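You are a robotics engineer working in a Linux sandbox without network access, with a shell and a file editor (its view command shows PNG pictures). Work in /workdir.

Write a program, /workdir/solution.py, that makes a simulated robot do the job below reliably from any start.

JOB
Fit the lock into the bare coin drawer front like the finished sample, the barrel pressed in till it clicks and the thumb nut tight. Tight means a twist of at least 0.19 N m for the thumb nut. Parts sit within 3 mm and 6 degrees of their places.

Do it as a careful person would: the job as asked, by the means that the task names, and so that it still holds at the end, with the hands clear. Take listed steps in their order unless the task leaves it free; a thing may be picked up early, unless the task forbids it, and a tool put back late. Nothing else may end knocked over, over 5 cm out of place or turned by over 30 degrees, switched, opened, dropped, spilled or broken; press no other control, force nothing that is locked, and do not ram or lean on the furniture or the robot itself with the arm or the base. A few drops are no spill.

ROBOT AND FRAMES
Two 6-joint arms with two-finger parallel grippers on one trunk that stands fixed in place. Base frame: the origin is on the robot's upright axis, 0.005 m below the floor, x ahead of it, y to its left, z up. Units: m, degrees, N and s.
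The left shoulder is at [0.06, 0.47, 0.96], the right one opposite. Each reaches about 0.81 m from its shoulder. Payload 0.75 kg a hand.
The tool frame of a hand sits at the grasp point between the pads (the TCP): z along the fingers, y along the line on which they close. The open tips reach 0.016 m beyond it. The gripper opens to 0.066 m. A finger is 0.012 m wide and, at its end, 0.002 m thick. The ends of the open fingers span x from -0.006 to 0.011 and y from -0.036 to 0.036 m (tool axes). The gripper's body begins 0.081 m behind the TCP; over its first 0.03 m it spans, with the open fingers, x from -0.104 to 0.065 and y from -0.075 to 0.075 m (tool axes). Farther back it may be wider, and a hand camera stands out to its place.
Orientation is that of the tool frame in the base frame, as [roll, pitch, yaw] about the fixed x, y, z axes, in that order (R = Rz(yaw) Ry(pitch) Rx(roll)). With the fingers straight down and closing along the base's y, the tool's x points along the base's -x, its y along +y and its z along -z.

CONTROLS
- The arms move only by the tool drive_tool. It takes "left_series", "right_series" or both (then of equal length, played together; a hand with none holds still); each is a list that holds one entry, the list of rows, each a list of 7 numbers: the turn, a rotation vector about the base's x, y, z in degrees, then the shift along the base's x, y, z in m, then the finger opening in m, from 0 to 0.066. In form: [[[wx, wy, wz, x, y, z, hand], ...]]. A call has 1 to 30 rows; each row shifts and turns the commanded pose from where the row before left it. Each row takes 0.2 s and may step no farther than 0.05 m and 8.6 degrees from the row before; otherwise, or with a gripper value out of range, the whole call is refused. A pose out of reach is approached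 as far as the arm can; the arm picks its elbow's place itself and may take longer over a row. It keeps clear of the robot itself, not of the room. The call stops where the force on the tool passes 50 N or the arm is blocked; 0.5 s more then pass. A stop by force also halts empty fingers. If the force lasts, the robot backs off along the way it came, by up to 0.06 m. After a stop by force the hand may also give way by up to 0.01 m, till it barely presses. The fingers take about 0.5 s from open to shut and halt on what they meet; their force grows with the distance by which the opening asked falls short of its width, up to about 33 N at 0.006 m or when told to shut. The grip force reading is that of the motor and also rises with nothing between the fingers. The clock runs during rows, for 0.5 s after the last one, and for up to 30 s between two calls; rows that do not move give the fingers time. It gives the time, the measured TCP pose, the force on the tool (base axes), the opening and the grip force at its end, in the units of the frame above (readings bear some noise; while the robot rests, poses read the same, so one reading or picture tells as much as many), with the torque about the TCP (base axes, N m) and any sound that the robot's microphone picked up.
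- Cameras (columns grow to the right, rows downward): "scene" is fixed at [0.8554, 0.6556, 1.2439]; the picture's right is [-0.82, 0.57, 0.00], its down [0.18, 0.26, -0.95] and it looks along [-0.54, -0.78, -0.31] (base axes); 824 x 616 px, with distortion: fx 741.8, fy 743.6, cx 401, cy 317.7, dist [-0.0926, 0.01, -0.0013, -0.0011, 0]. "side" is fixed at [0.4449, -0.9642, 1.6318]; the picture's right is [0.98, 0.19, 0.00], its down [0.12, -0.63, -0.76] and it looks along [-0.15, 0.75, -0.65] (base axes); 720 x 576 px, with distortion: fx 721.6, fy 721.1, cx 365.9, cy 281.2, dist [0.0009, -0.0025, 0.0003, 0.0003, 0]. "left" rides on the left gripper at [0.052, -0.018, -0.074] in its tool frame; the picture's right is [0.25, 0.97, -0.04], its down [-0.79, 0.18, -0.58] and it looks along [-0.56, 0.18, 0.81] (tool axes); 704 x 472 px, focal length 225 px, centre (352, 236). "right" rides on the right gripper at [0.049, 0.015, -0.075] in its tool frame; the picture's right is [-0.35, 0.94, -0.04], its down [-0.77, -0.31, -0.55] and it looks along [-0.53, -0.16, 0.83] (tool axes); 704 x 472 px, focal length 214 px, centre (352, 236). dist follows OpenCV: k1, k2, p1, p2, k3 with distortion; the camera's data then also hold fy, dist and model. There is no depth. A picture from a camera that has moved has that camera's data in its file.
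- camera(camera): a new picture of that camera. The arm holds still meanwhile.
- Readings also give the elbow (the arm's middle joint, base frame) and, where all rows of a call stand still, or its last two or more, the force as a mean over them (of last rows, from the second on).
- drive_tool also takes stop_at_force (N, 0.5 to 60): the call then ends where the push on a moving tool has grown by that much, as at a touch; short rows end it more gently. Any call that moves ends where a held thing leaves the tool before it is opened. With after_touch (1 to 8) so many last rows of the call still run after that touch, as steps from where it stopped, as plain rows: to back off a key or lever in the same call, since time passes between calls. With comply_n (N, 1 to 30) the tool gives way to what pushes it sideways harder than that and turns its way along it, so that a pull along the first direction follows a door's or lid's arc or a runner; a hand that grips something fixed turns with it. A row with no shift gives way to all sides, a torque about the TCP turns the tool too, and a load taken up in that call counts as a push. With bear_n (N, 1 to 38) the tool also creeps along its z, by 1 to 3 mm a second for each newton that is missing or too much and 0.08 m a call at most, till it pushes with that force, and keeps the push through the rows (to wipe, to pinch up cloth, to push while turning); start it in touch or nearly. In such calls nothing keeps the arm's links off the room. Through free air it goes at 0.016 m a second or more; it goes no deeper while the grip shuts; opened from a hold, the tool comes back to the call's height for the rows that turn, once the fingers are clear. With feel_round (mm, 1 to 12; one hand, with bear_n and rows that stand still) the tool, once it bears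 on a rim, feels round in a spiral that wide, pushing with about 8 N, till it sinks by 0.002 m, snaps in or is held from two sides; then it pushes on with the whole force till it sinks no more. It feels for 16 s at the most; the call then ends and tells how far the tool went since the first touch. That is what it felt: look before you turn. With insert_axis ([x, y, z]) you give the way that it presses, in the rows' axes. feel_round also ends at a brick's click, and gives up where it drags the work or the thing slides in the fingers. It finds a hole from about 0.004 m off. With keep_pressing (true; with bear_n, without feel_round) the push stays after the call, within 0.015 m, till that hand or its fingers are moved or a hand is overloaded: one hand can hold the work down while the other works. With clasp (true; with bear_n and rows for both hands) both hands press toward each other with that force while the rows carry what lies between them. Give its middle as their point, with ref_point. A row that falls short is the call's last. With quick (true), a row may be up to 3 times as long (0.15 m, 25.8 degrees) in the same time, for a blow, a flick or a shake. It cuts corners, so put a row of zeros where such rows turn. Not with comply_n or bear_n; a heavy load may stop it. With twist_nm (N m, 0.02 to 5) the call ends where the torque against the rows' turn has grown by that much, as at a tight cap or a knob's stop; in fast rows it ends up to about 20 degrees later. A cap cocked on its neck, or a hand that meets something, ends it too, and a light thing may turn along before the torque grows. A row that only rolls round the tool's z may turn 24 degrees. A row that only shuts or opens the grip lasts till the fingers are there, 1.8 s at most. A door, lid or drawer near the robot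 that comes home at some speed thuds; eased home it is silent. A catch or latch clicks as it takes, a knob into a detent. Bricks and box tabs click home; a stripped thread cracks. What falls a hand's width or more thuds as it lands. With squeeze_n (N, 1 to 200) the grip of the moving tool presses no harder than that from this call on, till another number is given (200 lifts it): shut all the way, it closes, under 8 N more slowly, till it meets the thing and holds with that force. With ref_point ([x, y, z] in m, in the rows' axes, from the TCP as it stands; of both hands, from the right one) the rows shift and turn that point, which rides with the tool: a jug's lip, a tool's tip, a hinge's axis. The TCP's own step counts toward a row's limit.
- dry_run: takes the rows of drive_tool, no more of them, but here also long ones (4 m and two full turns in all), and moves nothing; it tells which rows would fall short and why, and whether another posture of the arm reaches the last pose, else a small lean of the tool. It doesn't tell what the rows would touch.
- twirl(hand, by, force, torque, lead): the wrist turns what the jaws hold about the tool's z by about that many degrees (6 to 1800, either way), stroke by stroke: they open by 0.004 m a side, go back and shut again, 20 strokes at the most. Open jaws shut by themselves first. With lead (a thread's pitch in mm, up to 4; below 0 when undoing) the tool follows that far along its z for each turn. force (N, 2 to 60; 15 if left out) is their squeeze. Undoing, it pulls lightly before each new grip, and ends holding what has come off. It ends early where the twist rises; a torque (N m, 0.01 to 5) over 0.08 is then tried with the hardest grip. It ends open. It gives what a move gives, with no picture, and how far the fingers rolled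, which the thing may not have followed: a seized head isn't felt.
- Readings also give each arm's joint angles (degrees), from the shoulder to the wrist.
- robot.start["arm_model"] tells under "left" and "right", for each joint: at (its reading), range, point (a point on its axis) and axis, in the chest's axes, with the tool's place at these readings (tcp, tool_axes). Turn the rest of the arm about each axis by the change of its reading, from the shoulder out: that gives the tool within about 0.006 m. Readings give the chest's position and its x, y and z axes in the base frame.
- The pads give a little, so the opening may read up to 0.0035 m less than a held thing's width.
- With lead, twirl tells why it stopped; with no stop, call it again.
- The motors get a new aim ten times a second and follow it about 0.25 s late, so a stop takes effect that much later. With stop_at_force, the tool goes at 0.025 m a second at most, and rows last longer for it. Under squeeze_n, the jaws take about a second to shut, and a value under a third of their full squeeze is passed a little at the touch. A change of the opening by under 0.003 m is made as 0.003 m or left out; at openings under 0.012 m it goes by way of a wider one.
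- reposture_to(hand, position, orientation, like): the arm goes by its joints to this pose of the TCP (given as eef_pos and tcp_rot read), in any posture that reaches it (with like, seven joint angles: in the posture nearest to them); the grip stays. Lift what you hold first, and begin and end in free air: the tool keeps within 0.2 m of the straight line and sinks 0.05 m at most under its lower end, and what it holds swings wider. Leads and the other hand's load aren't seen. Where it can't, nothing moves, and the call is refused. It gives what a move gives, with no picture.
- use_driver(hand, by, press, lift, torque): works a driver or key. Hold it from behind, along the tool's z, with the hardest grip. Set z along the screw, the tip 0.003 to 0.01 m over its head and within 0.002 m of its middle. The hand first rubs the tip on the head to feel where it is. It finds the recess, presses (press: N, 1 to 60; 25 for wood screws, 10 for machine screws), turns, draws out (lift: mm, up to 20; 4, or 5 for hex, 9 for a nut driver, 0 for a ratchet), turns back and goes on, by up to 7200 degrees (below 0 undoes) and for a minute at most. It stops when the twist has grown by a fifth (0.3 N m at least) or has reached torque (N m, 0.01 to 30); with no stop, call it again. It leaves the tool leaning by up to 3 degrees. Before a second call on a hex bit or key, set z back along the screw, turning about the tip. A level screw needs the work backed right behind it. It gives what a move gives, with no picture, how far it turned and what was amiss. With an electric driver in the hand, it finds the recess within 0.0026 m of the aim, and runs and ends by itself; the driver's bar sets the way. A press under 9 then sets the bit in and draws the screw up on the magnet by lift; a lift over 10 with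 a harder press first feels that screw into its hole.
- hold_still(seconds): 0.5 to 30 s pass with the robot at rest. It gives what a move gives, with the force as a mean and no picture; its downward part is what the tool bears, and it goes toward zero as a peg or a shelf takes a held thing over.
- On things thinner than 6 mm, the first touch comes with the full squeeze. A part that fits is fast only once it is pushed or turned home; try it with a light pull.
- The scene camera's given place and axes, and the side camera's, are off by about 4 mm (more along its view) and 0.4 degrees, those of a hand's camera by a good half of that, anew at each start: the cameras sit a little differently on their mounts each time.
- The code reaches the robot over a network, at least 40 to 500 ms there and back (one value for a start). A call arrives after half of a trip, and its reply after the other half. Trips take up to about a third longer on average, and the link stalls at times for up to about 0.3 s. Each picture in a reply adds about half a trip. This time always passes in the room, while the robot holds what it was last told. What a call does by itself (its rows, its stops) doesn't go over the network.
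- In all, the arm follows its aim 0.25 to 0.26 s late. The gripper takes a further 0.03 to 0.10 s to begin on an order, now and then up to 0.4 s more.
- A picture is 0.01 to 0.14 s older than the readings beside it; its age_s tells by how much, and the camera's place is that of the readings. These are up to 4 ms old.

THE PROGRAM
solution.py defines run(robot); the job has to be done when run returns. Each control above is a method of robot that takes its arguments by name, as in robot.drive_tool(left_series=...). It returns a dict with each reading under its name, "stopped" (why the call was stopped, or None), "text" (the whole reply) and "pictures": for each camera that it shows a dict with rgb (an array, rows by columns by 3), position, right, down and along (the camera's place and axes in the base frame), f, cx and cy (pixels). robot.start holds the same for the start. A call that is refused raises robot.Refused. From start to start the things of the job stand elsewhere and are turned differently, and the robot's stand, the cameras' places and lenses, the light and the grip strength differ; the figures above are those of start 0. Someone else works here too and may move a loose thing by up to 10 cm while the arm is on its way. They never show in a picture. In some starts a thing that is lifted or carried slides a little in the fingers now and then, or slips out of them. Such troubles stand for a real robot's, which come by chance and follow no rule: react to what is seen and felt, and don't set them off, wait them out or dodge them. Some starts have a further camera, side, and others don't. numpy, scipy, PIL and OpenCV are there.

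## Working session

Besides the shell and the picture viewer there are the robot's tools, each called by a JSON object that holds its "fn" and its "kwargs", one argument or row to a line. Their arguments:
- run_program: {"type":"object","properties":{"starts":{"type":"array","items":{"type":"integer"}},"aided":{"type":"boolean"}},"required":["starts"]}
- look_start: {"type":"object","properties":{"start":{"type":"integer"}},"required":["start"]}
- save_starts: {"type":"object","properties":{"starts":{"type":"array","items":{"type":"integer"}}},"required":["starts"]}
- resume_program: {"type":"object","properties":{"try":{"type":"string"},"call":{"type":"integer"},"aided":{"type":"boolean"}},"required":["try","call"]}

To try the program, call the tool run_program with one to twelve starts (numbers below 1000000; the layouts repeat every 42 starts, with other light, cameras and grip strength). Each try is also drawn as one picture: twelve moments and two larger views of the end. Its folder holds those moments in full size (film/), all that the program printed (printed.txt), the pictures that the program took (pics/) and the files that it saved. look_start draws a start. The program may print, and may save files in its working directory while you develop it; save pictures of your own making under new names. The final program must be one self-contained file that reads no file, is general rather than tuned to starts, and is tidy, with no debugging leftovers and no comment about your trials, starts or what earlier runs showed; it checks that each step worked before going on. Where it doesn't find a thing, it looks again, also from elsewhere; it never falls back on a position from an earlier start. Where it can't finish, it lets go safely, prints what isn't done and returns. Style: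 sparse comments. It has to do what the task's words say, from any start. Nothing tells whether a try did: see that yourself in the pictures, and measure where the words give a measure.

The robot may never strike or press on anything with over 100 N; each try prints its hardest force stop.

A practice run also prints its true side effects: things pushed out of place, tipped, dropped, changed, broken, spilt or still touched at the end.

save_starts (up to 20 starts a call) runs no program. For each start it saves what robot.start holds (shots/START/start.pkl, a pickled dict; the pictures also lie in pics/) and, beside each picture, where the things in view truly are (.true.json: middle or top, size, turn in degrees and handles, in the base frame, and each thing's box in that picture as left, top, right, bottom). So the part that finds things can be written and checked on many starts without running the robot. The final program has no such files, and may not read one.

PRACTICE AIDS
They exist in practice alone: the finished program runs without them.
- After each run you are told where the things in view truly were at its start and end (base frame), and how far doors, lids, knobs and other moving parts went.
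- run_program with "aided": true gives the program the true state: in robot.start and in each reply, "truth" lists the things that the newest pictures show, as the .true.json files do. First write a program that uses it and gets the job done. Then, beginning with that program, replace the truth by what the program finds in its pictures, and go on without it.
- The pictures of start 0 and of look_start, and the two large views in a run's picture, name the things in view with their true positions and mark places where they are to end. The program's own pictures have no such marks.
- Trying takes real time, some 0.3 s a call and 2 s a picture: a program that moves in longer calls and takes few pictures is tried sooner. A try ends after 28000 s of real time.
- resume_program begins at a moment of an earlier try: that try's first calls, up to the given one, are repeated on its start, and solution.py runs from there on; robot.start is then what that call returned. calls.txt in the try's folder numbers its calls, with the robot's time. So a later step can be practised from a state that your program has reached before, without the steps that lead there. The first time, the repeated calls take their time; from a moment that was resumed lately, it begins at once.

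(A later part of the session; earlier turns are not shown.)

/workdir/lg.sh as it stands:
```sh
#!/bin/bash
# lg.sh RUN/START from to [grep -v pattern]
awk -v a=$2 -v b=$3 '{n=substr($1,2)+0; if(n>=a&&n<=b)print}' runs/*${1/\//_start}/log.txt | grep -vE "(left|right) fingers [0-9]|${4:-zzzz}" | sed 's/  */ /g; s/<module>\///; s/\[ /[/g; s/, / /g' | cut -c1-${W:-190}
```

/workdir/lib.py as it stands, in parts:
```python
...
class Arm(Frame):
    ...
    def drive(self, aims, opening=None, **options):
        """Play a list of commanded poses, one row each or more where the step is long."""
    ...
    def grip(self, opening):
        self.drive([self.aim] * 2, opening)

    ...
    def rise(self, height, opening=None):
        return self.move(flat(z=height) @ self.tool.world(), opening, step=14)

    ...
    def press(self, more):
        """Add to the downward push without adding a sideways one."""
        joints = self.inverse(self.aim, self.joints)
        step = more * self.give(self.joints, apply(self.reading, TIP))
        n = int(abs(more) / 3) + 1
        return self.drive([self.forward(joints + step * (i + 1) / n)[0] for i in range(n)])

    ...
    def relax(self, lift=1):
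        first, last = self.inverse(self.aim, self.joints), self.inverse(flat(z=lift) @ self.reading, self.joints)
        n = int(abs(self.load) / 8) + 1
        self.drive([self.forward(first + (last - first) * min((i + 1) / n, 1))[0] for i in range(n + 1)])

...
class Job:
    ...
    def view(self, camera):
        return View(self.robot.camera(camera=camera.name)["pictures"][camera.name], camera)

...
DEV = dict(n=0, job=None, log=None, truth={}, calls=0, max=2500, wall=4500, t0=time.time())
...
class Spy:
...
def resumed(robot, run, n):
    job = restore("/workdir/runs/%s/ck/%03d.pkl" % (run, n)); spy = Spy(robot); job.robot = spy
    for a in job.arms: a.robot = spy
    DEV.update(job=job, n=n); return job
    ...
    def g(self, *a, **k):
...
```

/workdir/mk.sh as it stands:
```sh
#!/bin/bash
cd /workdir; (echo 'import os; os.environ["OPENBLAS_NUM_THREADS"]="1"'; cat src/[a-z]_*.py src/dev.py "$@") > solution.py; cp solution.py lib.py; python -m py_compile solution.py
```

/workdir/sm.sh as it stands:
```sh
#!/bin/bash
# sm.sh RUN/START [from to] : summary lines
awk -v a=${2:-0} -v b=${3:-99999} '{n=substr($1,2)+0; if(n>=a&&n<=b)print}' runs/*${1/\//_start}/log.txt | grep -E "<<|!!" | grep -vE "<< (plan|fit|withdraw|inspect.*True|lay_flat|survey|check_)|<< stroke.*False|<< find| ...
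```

View /workdir/tmp/a.png

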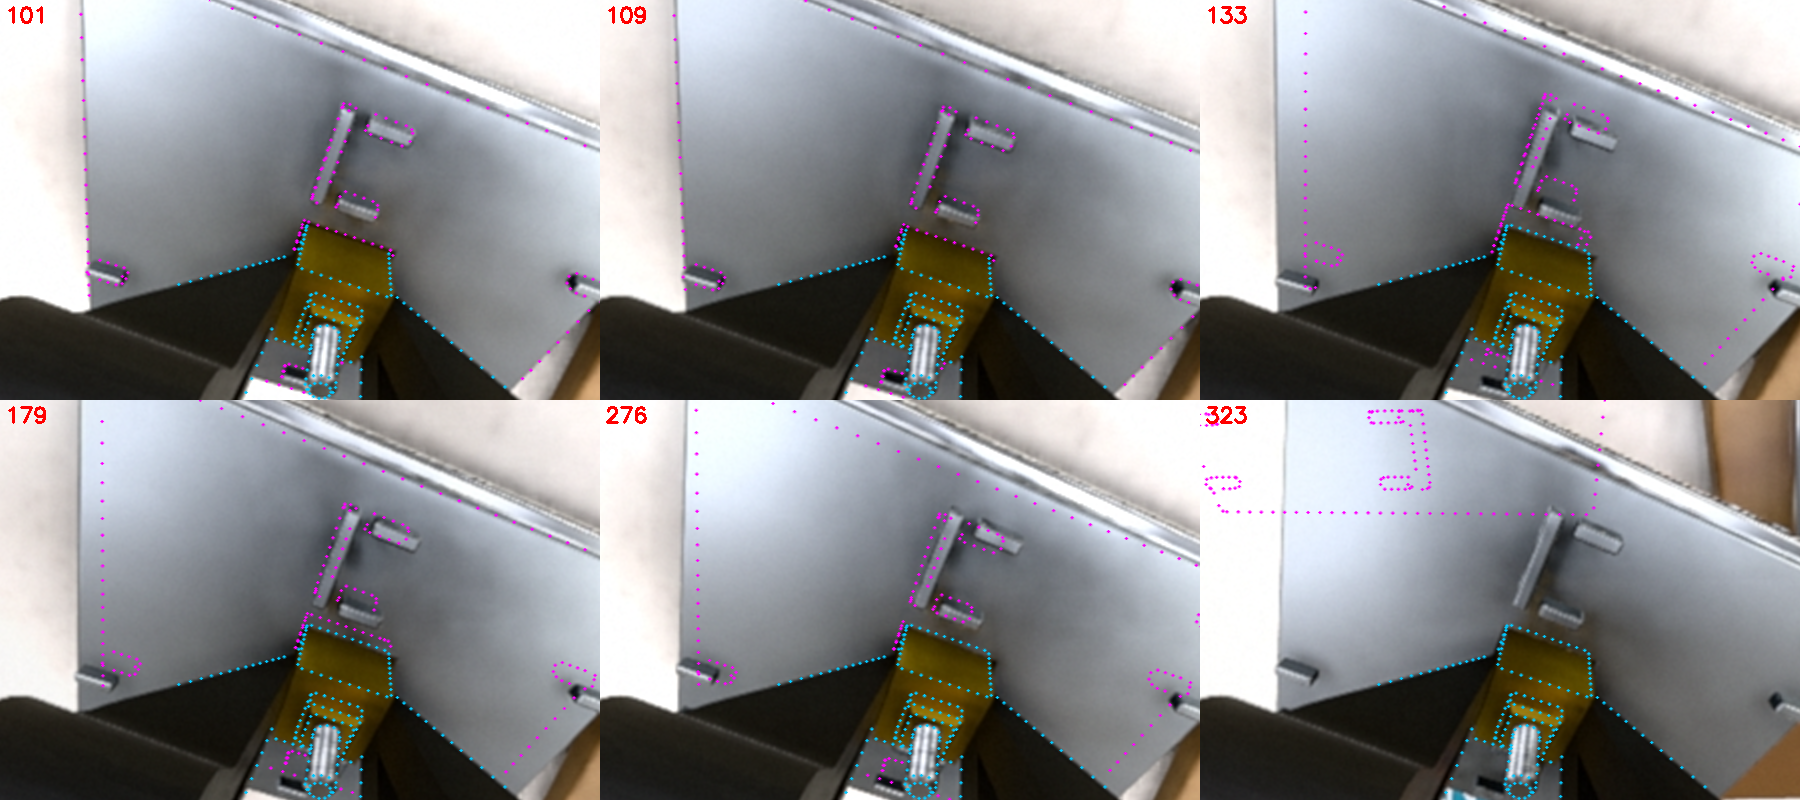

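```bash
cd /workdir && f(){ W=150 ./lg.sh $1 $2 $3 "see" | sed -E 's/ t[0-9]+ / /; s/ M .*g[0-9]+//; s/press_home\///; s/guide\///; s/lag \[[^]]*\]//' | cut -c1-100 | tr '\n' ' '; echo; echo; }; f 026/20 106 120; f 026/13 108 124; f 026/33 94 109; f 026/8 1536 1552; f 026/8 152 170;  f 026/8 455 472
```

```text
#106 nudge [465.3 52.2 893.9]  F [4.1 -4.6 1.6] #107 nudge [465.2 52.1 893.3]  F [4.5 -5.2 2.6] #108 nudge [465.4 52.4 892.5]  F [8.3 -8.8 2.8] #109 nudge [465.4 52.4 892.5]  F [6.9 -6.4 2.2] #110 nudge [465.4 52.3 892.3]  F [4.6 -4.9 3.5] #111 nudge [465.3 52.1 891.9]  F [2.2 -2.9 5.7] #112 nudge [465.2 52.0 891.1]  F [0.9 -2.3 7.5] #113 rel barrel [0.1 -1.3 8.0 -0.5 0.4 0.3] #114 press [465.3 52.4 888.8]  F [2.7 -0.3 6.9] #115 press [464.4 52.8 887.2]  F [4.0 -2.1 8.6] !! None ['heard: snap'] #116 let_go/relax [463.7 52.6 886.9]  F [5.4 -7.6 4.9] #117 let_go/grip [463.6 53.1 885.9]  F [4.6 -7.0 4.5] #118 rise/move [461.8 57.4 910.3]  F [1.5 -1.0 -5.1] #119 rise/move [461.5 58.7 923.8]  F [2.2 -1.6 -4.7] #120 rel barrel [0.5 0.1 4.5 -0.0 0.1 1.8] #120 << insert left barrel True [464.4 55.9 859.5] 81 rel [0.5 0.1 4.5 -0.0 0.1 1.8] cpu 1.3 #120 >> plan bar #120 << plan bar [450.1 -184.8 859.9] -49 cpu 0.2 #120 >> pick right bar 

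#108 nudge [446.8 91.8 903.0]  F [-6.4 6.8 0.7] #109 nudge [446.7 91.9 902.9]  F [-4.9 5.1 2.5] #110 nudge [446.7 91.9 902.9]  F [-3.7 3.8 2.3] #111 nudge [446.7 91.6 902.4]  F [-7.6 8.8 1.4] #112 nudge [446.8 91.5 902.4]  F [-9.2 10.1 0.2] #113 nudge [446.8 91.6 902.2]  F [-4.3 5.1 3.2] #114 nudge [448.2 89.8 900.2]  F [3.2 -4.7 10.6] #115 rel barrel [0.2 -0.9 7.7 -0.4 0.5 0.1] #116 press [448.3 89.9 900.1]  F [2.7 -2.3 11.8] #117 press [448.3 90.1 899.8]  F [-3.6 4.8 10.3] #118 press [448.4 90.3 899.4]  F [4.2 -2.5 15.9] #119 press [447.8 90.9 896.8]  F [7.5 -5.3 16.1] !! None ['heard: snap'] #120 let_go/relax [447.5 90.6 896.7]  F [7.1 -7.5 5.1] #121 let_go/grip [447.0 90.1 896.3]  F [-1.1 1.4 -0.3] #122 rise/move [445.7 93.3 923.0]  F [1.1 -1.2 -5.8] #123 rise/move [445.5 95.0 935.8]  F [0.8 -0.4 -5.7] #124 rel barrel [0.3 -0.3 4.6 0.0 0.2 1.5] #124 << insert left barrel True [441.7 87.6 866.0] 88 rel [0.3 -0.3 4.6 0.0 0.2 1.5] cpu 1.7 #124 >> plan bar #124 << plan bar [505.8 -142.3 866.3] 71 cpu 0.3 #124 >> pick right bar 

#94 nudge [382.9 102.7 902.2]  F [9.0 -9.2 4.2] #95 nudge [381.3 103.7 902.0]  F [4.7 -3.6 4.0] #96 nudge [381.2 103.7 902.0]  F [7.8 -8.0 6.6] #97 nudge [381.5 103.8 901.5]  F [6.8 -7.3 9.4] #98 rel barrel [-0.1 0.9 8.4 -0.0 -0.1 180.0] #99 press [381.4 103.9 901.4]  F [5.4 -5.3 9.7] #100 press [381.3 103.9 901.2]  F [0.9 -0.4 9.9] #101 press [381.2 103.8 900.6]  F [4.7 -3.4 10.9] #102 press [381.2 103.8 900.1]  F [6.0 -7.4 15.3] #103 press [381.0 104.0 899.3]  F [9.3 -8.9 18.4] #104 press [380.0 104.9 895.8]  F [6.4 -7.4 17.5] !! None ['heard: snap'] #105 let_go/relax [379.8 104.7 896.1]  F [8.7 -10.9 5.4] #106 let_go/grip [379.7 104.7 896.1]  F [-4.3 2.8 -0.7] #107 rise/move [378.0 108.2 924.8]  F [0.0 -0.2 -4.8] #108 rise/move [377.2 109.3 940.1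]  F [0.7 0.2 -6.1] #109 rel barrel [-0.1 -0.2 4.5 0.0 0.1 -179.5] #109 << insert left barrel True [377.3 101.6 868.4] 103 rel [-0.1 -0.2 4.5 0.0 0.1 -179.5] cpu 1.7 #109 >> plan bar #109 << plan bar [373.0 -72.9 868.7] 25 cpu 0.3 #109 >> pick right bar 

#1536 nudge [501.8 121.4 895.4]  F [14.0 -10.3 2.6] #1537 nudge [501.8 121.4 895.4]  F [6.3 -3.7 1.0] #1538 nudge [501.9 121.3 895.4]  F [11.1 -8.3 4.1] #1539 nudge [501.9 121.4 895.3]  F [4.8 -2.5 1.7] #1540 nudge [501.9 121.4 895.1]  F [13.1 -8.1 5.8] #1541 nudge [502.1 121.6 894.7]  F [11.5 -7.4 6.4] #1542 nudge [502.1 121.6 894.2]  F [9.2 -6.2 8.7] #1543 nudge [501.8 121.6 893.6]  F [7.3 -4.9 9.8] #1544 rel barrel [0.2 -0.4 8.5 0.8 -0.8 179.8] #1545 press [501.8 121.7 893.5]  F [-7.2 7.3 5.2] #1546 press [502.0 121.8 892.8]  F [-0.7 2.0 10.7] #1547 press [501.9 122.2 890.0]  F [10.1 -5.9 14.5] !! None ['heard: snap'] #1548 let_go/relax [499.9 123.0 890.0]  F [-10.7 9.1 -4.1] #1549 let_go/grip [500.4 122.7 890.0]  F [5.0 -5.0 1.8] #1550 rise/move [499.4 122.7 930.7]  F [-9.4 8.3 -2.4] #1551 rise/move [499.6 122.0 959.2]  F [-12.9 10.7 -2.8] #1552 rel barrel [-1.0 1.4 6.7 -2.9 -2.6 -180.0] #1552 << insert left barrel True [514.5 123.9 856.1] -116 rel [-1.0 1.4 6.7 -2.9 -2.6 -180.0] cpu 1. #1552 >> plan bar #1552 << plan bar [493.8 -140.4 854.0] 97 cpu 0.3 #1552 >> pick right bar 

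#152 nudge [442.6 91.5 884.1]  F [-3.6 3.7 -6.5] #153 nudge [442.8 91.4 882.2]  F [-0.6 1.5 -3.9] #154 nudge [443.1 91.2 881.9]  F [5.5 -6.4 5.5] #155 nudge [443.1 91.0 881.9]  F [-6.7 7.0 0.4] #156 nudge [443.2 91.0 881.9]  F [2.2 -1.4 4.7] #157 nudge [443.2 91.1 881.8]  F [-5.8 6.7 5.1] #158 nudge [443.3 91.0 881.8]  F [-1.0 0.7 8.1] #159 rel barrel [0.2 -1.2 5.8 -0.3 0.2 0.4] #160 press [443.4 91.3 881.4]  F [-2.1 4.2 10.4] #161 press [443.7 91.3 880.6]  F [0.2 1.5 15.2] #162 press [443.8 91.4 880.5]  F [-3.7 5.5 16.1] #163 press [443.9 91.5 880.4]  F [2.6 -1.1 20.8] #164 press [444.0 91.6 880.4]  F [5.0 -2.5 25.9] #165 press [444.0 91.6 880.3]  F [6.6 -4.1 26.7] #166 press [444.1 91.9 880.2]  F [3.3 0.1 30.1] #167 press [444.1 91.9 880.2]  F [-0.9 5.7 27.4] #168 press [444.2 92.0 880.1]  F [5.2 -0.5 33.6] #169 press [444.3 92.1 880.0]  F [11.9 -7.3 39.4] #170 press [444.4 92.1 880.0]  F [15.8 -11.1 45.1] 

#455 nudge [514.8 124.6 920.8]  F [11.6 -11.2 -1.0] #456 nudge [516.4 125.7 920.6]  F [-1.8 0.2 -2.8] #457 nudge [517.3 126.2 920.8]  F [6.2 -5.4 0.7] #458 nudge [517.9 127.9 919.8]  F [-3.4 4.9 -2.6] #459 nudge [518.3 127.6 919.9]  F [2.7 -1.5 1.3] #460 nudge [517.9 127.0 919.9]  F [-4.1 2.6 -0.2] #461 nudge [516.8 126.3 918.2]  F [-9.3 8.2 -1.8] #462 rel barrel [-0.0 0.8 10.1 -3.1 1.0 1.2] #463 nudge [516.9 125.6 905.7]  F [0.2 -0.6 2.9] #464 nudge [516.4 126.0 900.5]  F [0.7 1.0 3.1] #465 nudge [516.5 126.2 898.8]  F [0.9 -0.6 4.2] #466 nudge [515.2 127.9 892.8]  F [0.8 -1.3 2.1] #467 nudge [515.3 128.0 892.8]  F [-4.6 2.2 1.8] #468 nudge [515.8 127.7 892.2]  F [-10.8 8.0 -0.5] #469 reach_for/grip [516.8 127.8 891.9]  F [-11.0 8.6 0.6] #470 rise/move [514.5 127.2 940.4]  F [1.8 -2.1 -5.5] #471 rise/move [516.8 126.2 949.3]  F [-2.0 1.2 -5.6] #471 << pick left barrel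 True [518.7 122.6 921.6] 68 PROP3 cpu 0.4 #471 >> set_down left barrel #472 travel/move [447.3 141.1 946.1]  F [10.2 -9.1 -0.5] 
```

```bash
cd /workdir && ls runs/026_start8; sed -n 106,114p runs/026_start8/calls.txt | cut -c1-200; grep -c . runs/026_start8/calls.txt; grep -i "snap\|click" runs/026_start8/calls.txt | head -3; for s in 2 13 20 27 33; do echo "== $s"; ./sm.sh 026/$s; done
```

```text
calls.txt
ck
dump.pkl
film
film.png
log.txt
pics
printed.txt
solution.py
106 129.9 s drive_tool
107 130.7 s drive_tool
108 131.7 s drive_tool
109 131.7 s camera
110 133.0 s drive_tool
111 133.9 s drive_tool
112 134.9 s drive_tool
113 135.9 s drive_tool
114 136.9 s drive_tool
1644
== 2
#11 pick R barrel False #15 search barrel [453.6 -130.0 857.3] -15 TRUE 454,-115,858 y-8 t0 #31 pick R barrel #41 down R barrel #63 pick L barrel #101 insert L barrel [-0.7 1.8 6.5 2.2 2.1 0.8] #118 pick R bar #129 down R bar #153 pick L bar #194 insert L bar False [29.0 31.1 12.1 -0.2 0.0 -1.1] #208 pick L bar False #213 search bar [400.7 247.0 864.9] 81 PROP3 TRUE 401,246,865 y81 t0 #229 pick L bar #239 down L bar #243 search bar [400.2 299.4 852.4] -23 TRUE 401,297,854 y-23 t0 #258 pick L bar #294 insert L bar [-30.8 -28.0 12.0 0.1 0.0 179.9] #313 pick R bar #322 down R bar #342 pick L bar #383 insert L bar False [28.6 29.0 11.2 -1.7 1.7 1.5] #397 pick L bar False #402 search bar [394.5 245.5 866.4] 81 PROP12 TRUE 395,245,865 y82 t24 #418 pick L bar #427 down L bar #433 search bar [414.7 296.5 852.3] 159 TRUE 413,296,854 y158 t0 #448 pick L bar #473 insert L bar [30.8 27.8 12.0 0.0 0.0 0.2] #495 pick R cam #506 down R cam #525 pick L cam #551 insert L cam [0.1 -0.1 23.7 -0.0 0.0 90.0] #577 pick R nut #589 down R nut #606 pick L nut #644 insert L nut [-1.4 1.4 35.6 -0.0 -0.1 -44.5] #924 stroke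 turns 6.24 #930 upright [0.4 -0.1 29.0 -0.1 -0.1 -0.0] turns 6.24 
== 13
#38 draw_near [445.2 90.0] -14 #53 pick R barrel #66 down R barrel #86 pick L barrel #124 insert L barrel [0.3 -0.3 4.6 0.0 0.2 1.5] #140 pick R bar #150 down R bar #170 pick L bar #221 insert L bar [33.0 27.6 12.0 0.1 0.0 -0.2] #239 pick R bar #254 down R bar #270 pick L bar #304 insert L bar [-30.5 -26.6 12.1 -0.1 0.1 179.6] #325 pick R cam #334 down R cam #349 pick L cam #384 insert L cam [0.4 -0.9 23.7 -0.0 -0.3 89.8] #399 pick R nut #410 down R nut #425 pick L nut #464 insert L nut [1.0 0.7 35.6 -0.0 0.0 -90.1] #720 stroke turns 5.93 #726 upright False [-1.3 -0.1 29.7 -1.1 -1.2 0.0] turns 5.93 #754 stroke turns 5.99 #761 upright [-0.9 -0.4 29.4 -0.1 -0.6 0.0] turns 5.99 
== 20
#39 draw_near [468.7 51.2] 30 #54 pick R barrel #65 down R barrel #83 pick L barrel #120 insert L barrel [0.5 0.1 4.5 -0.0 0.1 1.8] #136 pick R bar #179 insert R bar [-30.1 -27.4 11.7 -0.0 -0.0 179.4] #196 pick R bar #208 down R bar #224 pick L bar #273 insert L bar False [25.8 26.4 13.2 -3.3 4.8 0.3] #289 pick L bar #334 insert L bar [30.4 27.4 11.8 0.0 -0.0 0.1] #356 pick R cam #366 down R cam #384 pick L cam #413 insert L cam [0.3 0.2 23.7 0.0 -0.1 89.5] #431 pick R nut #471 insert R nut [-0.2 -0.3 34.3 -0.9 2.2 -44.5] #726 stroke turns 5.15 #732 upright [-0.9 0.4 28.9 -0.9 -1.1 0.0] turns 5.15 
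== 27
#24 pick R barrel #34 down R barrel #48 pick L barrel #88 insert L barrel [-0.3 0.1 4.6 -0.1 0.1 91.3] #105 pick L bar #135 insert L bar False [-30.7 -31.3 9.0 1.6 1.6 -179.6] #149 pick L bar #258 insert L bar False [370.5 173.5 894.8] 96 PROP1 #267 down L bar #271 search bar [371.5 238.3 865.9] 156 TRUE 374,238,866 y156 t0 #287 pick L bar #323 insert L bar False [-28.8 -29.8 13.8 0.0 3.0 -177.6] #341 pick L bar #381 insert L bar [32.3 27.2 12.0 -0.0 0.0 -0.0] #396 pick L bar #460 insert L bar [-30.0 -27.7 11.9 -0.0 0.1 179.9] #481 pick L bar #569 insert L bar [-30.5 -26.9 11.8 0.0 -0.0 179.9] #592 pick R cam #601 down R cam #634 pick L cam #707 insert L cam [0.6 0.5 23.6 0.0 0.1 90.0] #723 pick R nut #733 down R nut #748 pick L nut #815 insert L nut [0.2 -0.3 35.4 -0.0 0.0 67.4] #1049 stroke turns 5.34 #1055 upright [-0.3 0.3 29.0 0.6 0.4 -0.0] turns 5.34 
== 33
#24 pick R barrel #35 down R barrel #55 pick L barrel #109 insert L barrel [-0.1 -0.2 4.5 0.0 0.1 -179.5] #125 pick R bar #134 down R bar #153 pick L bar #194 insert L bar False [-28.4 -33.2 13.8 5.3 5.9 178.8] #209 pick L bar #256 insert L bar False [-28.6 -26.6 14.0 -4.8 2.7 -179.1] #270 pick L bar #296 insert L bar [-31.2 -26.6 11.8 -0.0 0.0 -179.9] #312 rise/move !! SLIP #314 pick R bar False #318 search bar [449.3 -82.9 871.6] -83 TRUE 452,-73,872 y-83 t0 #341 pick R bar #352 down R bar #378 pick L bar #379 travel/move !! SLIP #380 insert L bar False [409.7 69.4 865.7] 0 #384 search bar [325.8 10.6 864.2] 172 PROP14 TRUE 327,21,868 y172 t0 #398 pick L bar #408 down L bar #413 search bar [451.0 90.3 865.7] 112 TRUE 451,99,868 y112 t0 #438 pick L bar #498 insert L bar False [27.5 26.9 14.8 -0.5 3.2 0.2] #515 pick L bar #557 insert L bar [30.6 26.7 11.9 -0.0 0.1 0.2] #577 pick R cam #586 down R cam #606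 pick L cam #644 insert L cam [-0.4 0.3 23.8 0.0 -0.0 -90.1] #659 pick R nut #671 down R nut #694 pick L nut #764 insert L nut [-0.1 0.3 35.4 0.0 -0.0 90.0] #1054 stroke turns 6.22 #1060 upright [0.3 0.4 29.7 0.3 0.5 0.0] turns 6.22 
```

```bash
cd /workdir && cat > f.sh <<'EOF'
#!/bin/bash
# f.sh RUN/START from to : very compact call log
W=220 ./lg.sh $1 $2 $3 "see|>>|plan" | sed -E 's/ t[0-9]+ / /; s/ M [-0-9.]+//; s/ g[0-9]+//; s/press_home\///; s/guide\/nudge/n/; s/ F \[[-0-9.]+ [-0-9.]+ ([-0-9.]+)\]/ F\1/; s/ lag / /; s/ cpu.*//' | cut -c1-130 | tr '\n' ' '; echo; echo
EOF
chmod +x f.sh; ./f.sh 026/2 176 194; ./f.sh 026/2 365 383; ./f.sh 026/33 176 194; ./f.sh 026/33 238 256;  ./f.sh 026/20 255 273
```

```text
#176 n [402.7 239.4 883.6] [1.4 0.6 -5.1] F2.9 w10.1 #177 n [403.3 239.3 883.3] [0.8 0.7 -7.8] F15.3 w10.1 #178 rel bar [33.7 27.0 12.3 -0.6 0.1 0.0] #178 TRUE front [425.0 212.0 862.0] -99 mb nut [420.0 -107.0 865.0] 11 cam 99/0 barrel 81/1 #179 insert/relax [402.1 239.2 884.2] [1.2 0.1 6.1] F-2.3 w10.1 #180 n [400.8 240.1 884.0] [2.9 -3.3 6.3] F-4.8 w10.1 #181 n [401.6 235.0 889.9] [3.7 -2.3 0.4] F-0.9 w10.1 #182 n [402.9 234.9 888.1] [3.0 -1.8 -0.9] F-0.2 w10.1 #183 n [403.0 234.9 888.1] [2.6 -1.4 -3.0] F2.7 w10.1 #184 n [403.2 234.7 888.1] [2.0 -0.8 -5.1] F4.3 w10.1 #185 n [404.1 234.2 887.9] [0.6 0.2 -7.0] F11.4 w10.1 #186 let_go/relax [404.4 234.2 888.4] [-0.3 0.0 0.5] F4.5 w10.1 #187 let_go/grip [403.0 234.3 886.2] [1.1 -0.1 2.7] F-1.3 w16.1 #188 rise/move [399.0 235.9 919.1] [3.8 -1.7 9.9] F-5.2 w16.1 #189 rise/move [398.2 237.0 937.2] [0.7 -1.1 9.8] F-5.1 w59.8 #190 rel bar [28.5 30.0 12.0 -0.1 0.0 -1.6] #190 TRUE front [423.0 212.0 862.0] -99 mb nut [420.0 -107.0 865.0] 11 cam 99/0 barrel 81/1 #190 pin sits_right 1.00 edge 0.39 #191 rise/move [398.4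 236.8 949.3] [-0.3 0.2 9.9] F-4.9 w59.8 #192 travel/move [445.3 206.1 943.7] [-0.5 -0.5 0.7] F-1.5 w59.8 #193 TRUE front [423.0 212.0 862.0] -99 mb nut [420.0 -107.0 865.0] 11 cam 99/0 barrel 81/1 #194 rel bar [29.0 31.1 12.1 -0.2 0.0 -1.1] #194 TRUE front [423.0 212.0 862.0] -99 mb nut [420.0 -107.0 865.0] 11 cam 99/0 barrel 81/1 #194 pin sits_right 1.00 edge 0.35 #194 << insert left bar False [398.3 245.2 863.8] 80 rel [29.0 31.1 12.1 -0.2 0.0 -1.1] 

#365 n [394.5 242.8 886.2] [5.5 -1.6 0.3] F0.3 w10.1 #366 n [395.3 242.5 885.6] [5.2 -1.4 0.9] F-0.5 w10.1 #367 n [396.2 242.1 885.1] [4.3 -0.9 -1.6] F4.7 w10.1 #368 n [398.1 241.5 885.1] [1.7 0.1 -4.6] F10.7 w10.1 #369 rel bar [33.2 26.8 13.2 -0.8 0.2 -0.0] #369 TRUE front [420.0 214.0 862.0] -98 mb nut [420.0 -107.0 865.0] 11 cam 99/0 barrel 82/1 #370 insert/relax [397.2 241.9 885.7] [0.9 -0.4 6.4] F-2.8 w10.1 #371 n [395.6 242.6 885.9] [2.7 -3.7 6.2] F-4.5 w10.1 #372 n [397.3 237.9 891.0] [2.5 -2.9 1.1] F-0.4 w10.1 #373 n [397.4 237.6 890.1] [2.2 -2.4 -1.0] F0.7 w10.1 #374 n [398.4 237.1 889.5] [1.0 -1.4 -3.4] F6.0 w10.1 #375 let_go/relax [399.7 236.2 889.9] [-1.3 0.9 0.6] F5.1 w10.1 #376 let_go/grip [398.6 236.5 888.8] [-0.2 0.6 1.7] F1.5 w16.1 #377 rise/move [396.4 238.1 920.1] [1.9 -1.7 11.5] F-6.6 w16.1 #378 rise/move [394.7 238.4 937.4] [1.6 -0.3 10.6] F-4.9 w60.2 #379 rel bar [27.8 24.6 12.0 -0.0 0.0 0.5] #379 TRUE front [419.0 214.0 862.0] -98 mb nut [420.0 -107.0 865.0] 11 cam 99/0 barrel 82/1 #379 pin sits_right 1.00 edge 0.30 #380 rise/move [394.7 237.7 949.0] [-0.1 0.7 10.2] F-5.4 w60.2 #381 travel/move [439.9 207.7 944.1] [0.6 -0.3 0.3] F-1.9 w60.2 #382 TRUE front [419.0 214.0 862.0] -98 mb nut [420.0 -107.0 865.0] 11 cam 99/0 barrel 82/1 #383 rel bar [28.6 29.0 11.2 -1.7 1.7 1.5] #383 TRUE front [419.0 214.0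 862.0] -98 mb nut [420.0 -107.0 865.0] 11 cam 99/0 barrel 82/1 #383 pin sits_right 1.00 edge 0.39 #383 << insert left bar False [393.9 246.0 863.0] 84 rel [28.6 29.0 11.2 -1.7 1.7 1.5] 

#176 n [343.7 133.6 901.2] [0.5 -0.5 -6.7] F8.3 w10.9 #177 rel bar [-31.2 -27.2 12.7 0.1 0.4 179.9] #177 TRUE front [377.0 110.0 877.0] -79 mb nut [394.0 -124.0 879.0] 101 cam -102/0 barrel 101/1 #178 insert/relax [343.4 133.6 901.2] [0.3 0.0 7.0] F-3.5 w10.9 #179 n [343.1 135.3 901.3] [1.0 -2.8 6.9] F-3.8 w10.9 #180 n [343.1 135.0 902.2] [1.6 -4.8 6.0] F-4.4 w10.9 #181 n [343.5 133.0 904.4] [1.8 -4.9 3.8] F-2.3 w10.9 #182 n [343.5 133.0 904.4] [2.1 -5.6 3.8] F-4.0 w10.9 #183 n [344.4 132.1 906.1] [1.6 -5.3 2.1] F-0.9 w10.9 #184 n [344.5 131.9 905.9] [1.3 -5.2 -0.3] F1.3 w10.9 #185 n [346.3 128.3 906.3] [-0.8 -1.5 -3.0] F2.9 w10.9 #186 let_go/relax [345.9 127.5 906.4] [0.4 0.8 0.9] F3.0 w10.9 #187 let_go/grip [345.9 127.5 906.4] [0.4 0.8 0.9] F0.1 w16.9 #188 rise/move [342.9 129.6 937.6] [3.1 -1.8 11.6] F-6.6 w16.9 #189 rise/move [341.8 130.9 954.3] [1.1 -1.2 11.2] F-5.4 w60.3 #190 rel bar [-25.4 -29.5 12.5 -0.9 3.9 178.0] #190 TRUE front [378.0 107.0 877.0] -78 mb nut [394.0 -124.0 879.0] 101 cam -102/0 barrel 102/1 #190 pin sits_right 0.70 edge 0.48 #191 rise/move [341.4 130.8 963.1] [0.4 0.2 10.9] F-5.6 w60.3 #192 travel/move [401.3 92.5 958.9] [-1.8 0.1 2.0] F-2.8 w60.3 #193 TRUE front [378.0 107.0 877.0] -78 mb nut [394.0 -124.0 879.0] 101 cam -102/0 barrel 102/1 #194 rel bar [-28.4 -33.2 13.8 5.3 5.9 178.8] #194 TRUE front [378.0 107.0 877.0] -78 mb nut [394.0 -124.0 879.0] 101 cam -102/0 barrel 102/1 #194 pin sits_right 0.98 edge 0.45 #194 << insert left bar False [339.1 119.9 880.6] 101 rel [-28.4 -33.2 13.8 5.3 5.9 178.8] 

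#238 n [345.0 125.4 898.0] [-1.6 3.2 -4.2] F6.9 w10.9 #239 n [344.7 125.7 896.9] [-1.8 4.2 -3.1] F7.0 w10.9 #240 n [344.3 126.6 895.8] [-1.6 4.4 -3.5] F6.1 w10.9 #241 rel bar [-33.1 -27.4 9.1 -0.5 0.2 179.7] #241 TRUE front [377.0 107.0 877.0] -77 mb nut [394.0 -124.0 879.0] 101 cam -102/0 barrel 103/1 #242 insert/relax [344.0 127.3 895.6] [0.3 -0.7 7.2] F-1.4 w10.9 #243 n [344.8 126.3 896.7] [0.8 -3.1 6.1] F-3.3 w10.9 #244 n [344.3 123.5 901.0] [1.7 -2.3 1.8] F-1.7 w10.9 #245 n [344.4 122.4 901.0] [2.4 -1.2 1.8] F-1.2 w10.9 #246 n [344.4 122.4 901.0] [3.2 -0.4 1.8] F-0.7 w10.9 #247 n [345.2 123.0 901.0] [3.1 -0.2 1.8] F0.5 w10.9 #248 let_go/relax [346.4 122.0 900.4] [-1.2 1.0 1.6] F4.8 w10.9 #249 let_go/grip [346.4 122.0 900.4] [-1.2 1.0 1.6] F-1.5 w16.9 #250 rise/move [345.5 123.7 928.4] [0.9 -1.6 14.9] F-5.0 w16.9 #251 rise/move [345.2 124.0 942.2] [0.3 -0.3 14.1] F-5.0 w60.0 #252 rel bar [-28.3 -26.4 13.9 -5.0 2.4 -179.0] #252 TRUE front [377.0 107.0 877.0] -77 mb nut [394.0 -124.0 879.0] 101 cam -102/0 barrel 103/1 #252 pin sits_right 0.43 edge 0.52 #253 rise/move [345.6 123.2 961.4] [-0.4 0.8 11.7] F-5.8 w60.0 #254 travel/move [396.6 91.6 956.1] [1.9 0.3 2.4] F-1.6 w60.0 #255 TRUE front [377.0 107.0 877.0] -77 mb nut [394.0 -124.0 879.0] 101 cam -102/0 barrel 103/1 #256 rel bar [-28.6 -26.6 14.0 -4.8 2.7 -179.1] #256 TRUE front [377.0 107.0 877.0] -77 mb nut [394.0 -124.0 879.0] 101 cam -102/0 barrel 103/1 #256 pin sits_right 0.26 edge 0.53 #256 << insert left bar False [345.1 121.5 881.0] 104 rel [-28.6 -26.6 14.0 -4.8 2.7 -179.1] 

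#255 n [443.8 99.9 881.1] [0.7 -0.3 -4.5] F3.3 w10.9 #256 n [444.7 99.0 881.3] [0.1 -0.2 -7.6] F6.6 w10.9 #257 n [445.1 98.5 881.0] [-0.7 -0.0 -10.3] F11.8 w10.9 #258 rel bar [34.9 26.8 13.5 -0.7 -0.7 0.2] #258 TRUE front [466.0 58.0 863.0] -101 mb nut [452.0 -243.0 865.0] -68 cam 67/0 barrel -10/2 #259 insert/relax [443.8 98.1 881.3] [1.3 0.4 6.7] F1.5 w10.9 #260 n [444.0 96.9 884.5] [1.0 -2.4 3.5] F-1.9 w10.9 #261 n [443.1 94.0 887.6] [1.8 -1.7 0.4] F-1.8 w10.9 #262 n [443.0 94.0 886.4] [2.4 -1.8 -1.4] F0.9 w10.9 #263 n [443.9 92.6 884.7] [2.1 -0.6 -2.6] F2.1 w10.9 #264 n [443.8 92.1 884.5] [2.1 0.7 -4.9] F5.1 w10.9 #265 let_go/relax [443.3 90.7 883.6] [0.5 1.4 1.9] F3.3 w10.9 #266 let_go/grip [442.1 91.6 881.2] [1.7 0.5 4.3] F0.3 w16.9 #267 rise/move [439.4 91.9 908.4] [3.3 0.0 15.8] F-4.6 w16.9 #268 rise/move [438.0 91.9 921.2] [1.7 0.1 15.2] F-5.7 w59.7 #269 rel bar [26.0 26.6 13.7 -2.9 4.5 0.4] #269 TRUE front [466.0 58.0 863.0] -101 mb nut [452.0 -243.0 865.0] -68 cam 67/0 barrel -10/2 #269 pin sits_right 1.00 edge 0.65 #270 rise/move [437.8 91.4 938.1] [0.5 0.7 14.0] F-4.4 w59.7 #271 travel/move [478.6 61.8 942.6] [-2.2 -0.9 -1.2] F0.0 w59.7 #272 TRUE front [466.0 58.0 863.0] -101 mb nut [452.0 -243.0 865.0] -68 cam 67/0 barrel -10/2 #273 rel bar [25.8 26.4 13.2 -3.3 4.8 0.3] #273 TRUE front [466.0 58.0 863.0] -101 mb nut [452.0 -243.0 865.0] -68 cam 67/0 barrel -10/2 #273 pin sits_right 0.89 edge 0.46 #273 << insert left bar False [444.4 85.8 868.3] 80 rel [25.8 26.4 13.2 -3.3 4.8 0.3] 
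```

```bash
cd /workdir && cat x6.py; cat > x8.py <<'EOF'
def run(robot):
    print(robot.start["text"][-300:])
    job = resumed(robot, '026_start8', 109); arm = job.arms[0]
    def tr(tag):
        job.view(arm.camera); print(tag, arm.sounds, arm.reading[:3, 3], [(t["name"][:10], t["centre"], t["yaw"], t["tilt"]) for t in DEV["truth"] if t["name"] in ("lock barrel", "bare coin drawer front")])
    for i in range(8):
        arm.press(3); print(i, arm.reading[2, 3], "%.0f" % arm.load, arm.sounds)
    tr("pressed")
    arm.relax(); arm.grip(25); tr("open")
    arm.drive([arm.aim] * 10); tr("waited")
    arm.grip(0); tr("shut")
    for i in range(8):
        arm.press(3); print(i, arm.reading[2, 3], "%.0f" % arm.load, arm.sounds)
    tr("pressed")
    arm.relax(); arm.rise(15); tr("lifted"); arm.drive([arm.aim] * 10); tr("waited")
    print([t for t in DEV["truth"] if t["name"] == "lock barrel"])
EOF
./mk.sh x8.py
```

```text
def run(robot):
    j=resumed(robot,'020_start14',441);a=j.arms[1]
    a.bear(28);o=[]
    for i in range(36):
        a.drive([a.aim@flat(yaw=3*DEG)]);o.append('%.2f'%a.torque)
        if i%9==8:
            j.look(a,j.front);log('TQ',*o,'load %.0f'%a.load,a.sounds);o=[]
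        if any('crack' in s for s in a.sounds): log('TQ',*o,a.sounds);break
    a.relax();a.grip(40);a.rise(40)
```

{"fn": "resume_program", "kwargs": {
  "try": "026_start8",
  "call": 109,
  "aided": true
}}

```text
start 8: the program ran to its end; ended at 160 s after 30 calls; force stops 0; side effects: cl barrel is still touched; picture: runs/027_start8/film.png
truly, at the start (base frame, m): bare coin drawer front middle [0.478, 0.078, 0.861], turned -92.0 degrees; locking bar middle [0.426, -0.175, 0.867], turned -98.0 degrees; locking bar middle [0.492, -0.135, 0.867], turned 98.0 degrees; lock cam middle [0.499, -0.286, 0.867], turned 109.0 degrees; lock barrel middle [0.51, -0.209, 0.877], turned 103.0 degrees; thumb nut middle [0.462, -0.228, 0.863], turned -176.0 degrees; lock sample middle [0.458, 0.263, 0.881], turned -71.0 degrees; green parts tray middle [0.477, -0.21, 0.859], turned -76.0 degrees; room key card middle [0.598, 0.217, 0.853], turned -85.0 degrees; room key card middle [0.634, 0.096, 0.853], turned -71.0 degrees; laundry token middle [0.631, -0.103, 0.857], turned 108.0 degrees; laundry token middle [0.641, -0.157, 0.857], turned 102.0 degrees; laundry token middle [0.647, -0.128, 0.857], turned -112.0 degrees; dollar coin middle [0.638, -0.065, 0.857], turned 123.0 degrees
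truly, at the end (base frame, m): bare coin drawer front middle [0.433, 0.101, 0.865], turned -89.0 degrees; locking bar middle [0.426, -0.175, 0.867], turned -98.0 degrees; locking bar middle [0.492, -0.135, 0.867], turned 98.0 degrees; lock cam middle [0.499, -0.286, 0.867], turned 109.0 degrees; lock barrel middle [0.433, 0.101, 0.884], turned -178.0 degrees; thumb nut middle [0.462, -0.228, 0.863], turned -176.0 degrees; lock sample middle [0.458, 0.265, 0.881], turned -72.0 degrees; room key card middle [0.634, 0.096, 0.853], turned -71.0 degrees; room key card middle [0.598, 0.217, 0.853], turned -85.0 degrees; laundry token middle [0.645, -0.032, 0.857], turned 180.0 degrees; lint brush middle [0.693, 0.148, 0.87], turned 136.0 degrees; dollar coin middle [0.638, -0.065, 0.857], turned 123.0 degrees; quarter coin middle [0.677, -0.032, 0.857], turned 100.0 degrees; laundry token middle [0.631, -0.103, 0.857], turned 108.0 degrees; quarter coin middle [0.672, -0.063, 0.857], turned 15.0 degrees; dosing cup middle [0.668, 0.274, 0.887], turned 41.0 degrees
taken
0 882.4 8 []
1 882.1 10 []
2 880.5 11 []
3 880.4 15 []
4 880.3 16 []
5 880.3 21 []
6 880.1999999999999 23 []
7 880.1 27 []
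pressed [] [443.1  92.2 880.1] [('bare coin ', [0.44, 0.097, 0.861], -89.0, 0), ('lock barre', [0.44, 0.097, 0.879], -179.0, 1)]
open [] [443.1  92.1 881.0] [('bare coin ', [0.44, 0.097, 0.861], -89.0, 0), ('lock barre', [0.44, 0.097, 0.879], -179.0, 1)]
waited [] [443.1  92.1 881.0] [('bare coin ', [0.44, 0.097, 0.861], -89.0, 0), ('lock barre', [0.44, 0.097, 0.879], -179.0, 1)]
shut [] [443.2  92.1 881.0] [('bare coin ', [0.44, 0.097, 0.861], -89.0, 0), ('lock barre', [0.44, 0.097, 0.879], -179.0, 1)]
0 881.0 2 []
1 881.0 5 []
2 880.6 5 []
3 880.4 8 []
4 880.9 10 []
5 880.7 13 []
6 880.6 14 []
7 880.5 17 []
pressed [] [441.9  94.1 880.5] [('bare coin ', [0.439, 0.098, 0.861], -89.0, 0), ('lock barre', [0.439, 0.099, 0.879], -178.0, 2)]
lifted [] [436.3  96.2 885.8] [('bare coin ', [0.433, 0.101, 0.865], -89.0, 3), ('lock barre', [0.433, 0.101, 0.884], -178.0, 0)]
waited [] [436.3  96.2 885.8] [('bare coin ', [0.433, 0.101, 0.865], -89.0, 3), ('lock barre', [0.433, 0.101, 0.884], -178.0, 0)]
[{'name': 'lock barrel', 'centre': [0.433, 0.101, 0.884], 'size': [0.02, 0.02, 0.041], 'yaw': -178.0, 'tilt': 0, 'foot_top_z': [0.863, 0.904]}]
```

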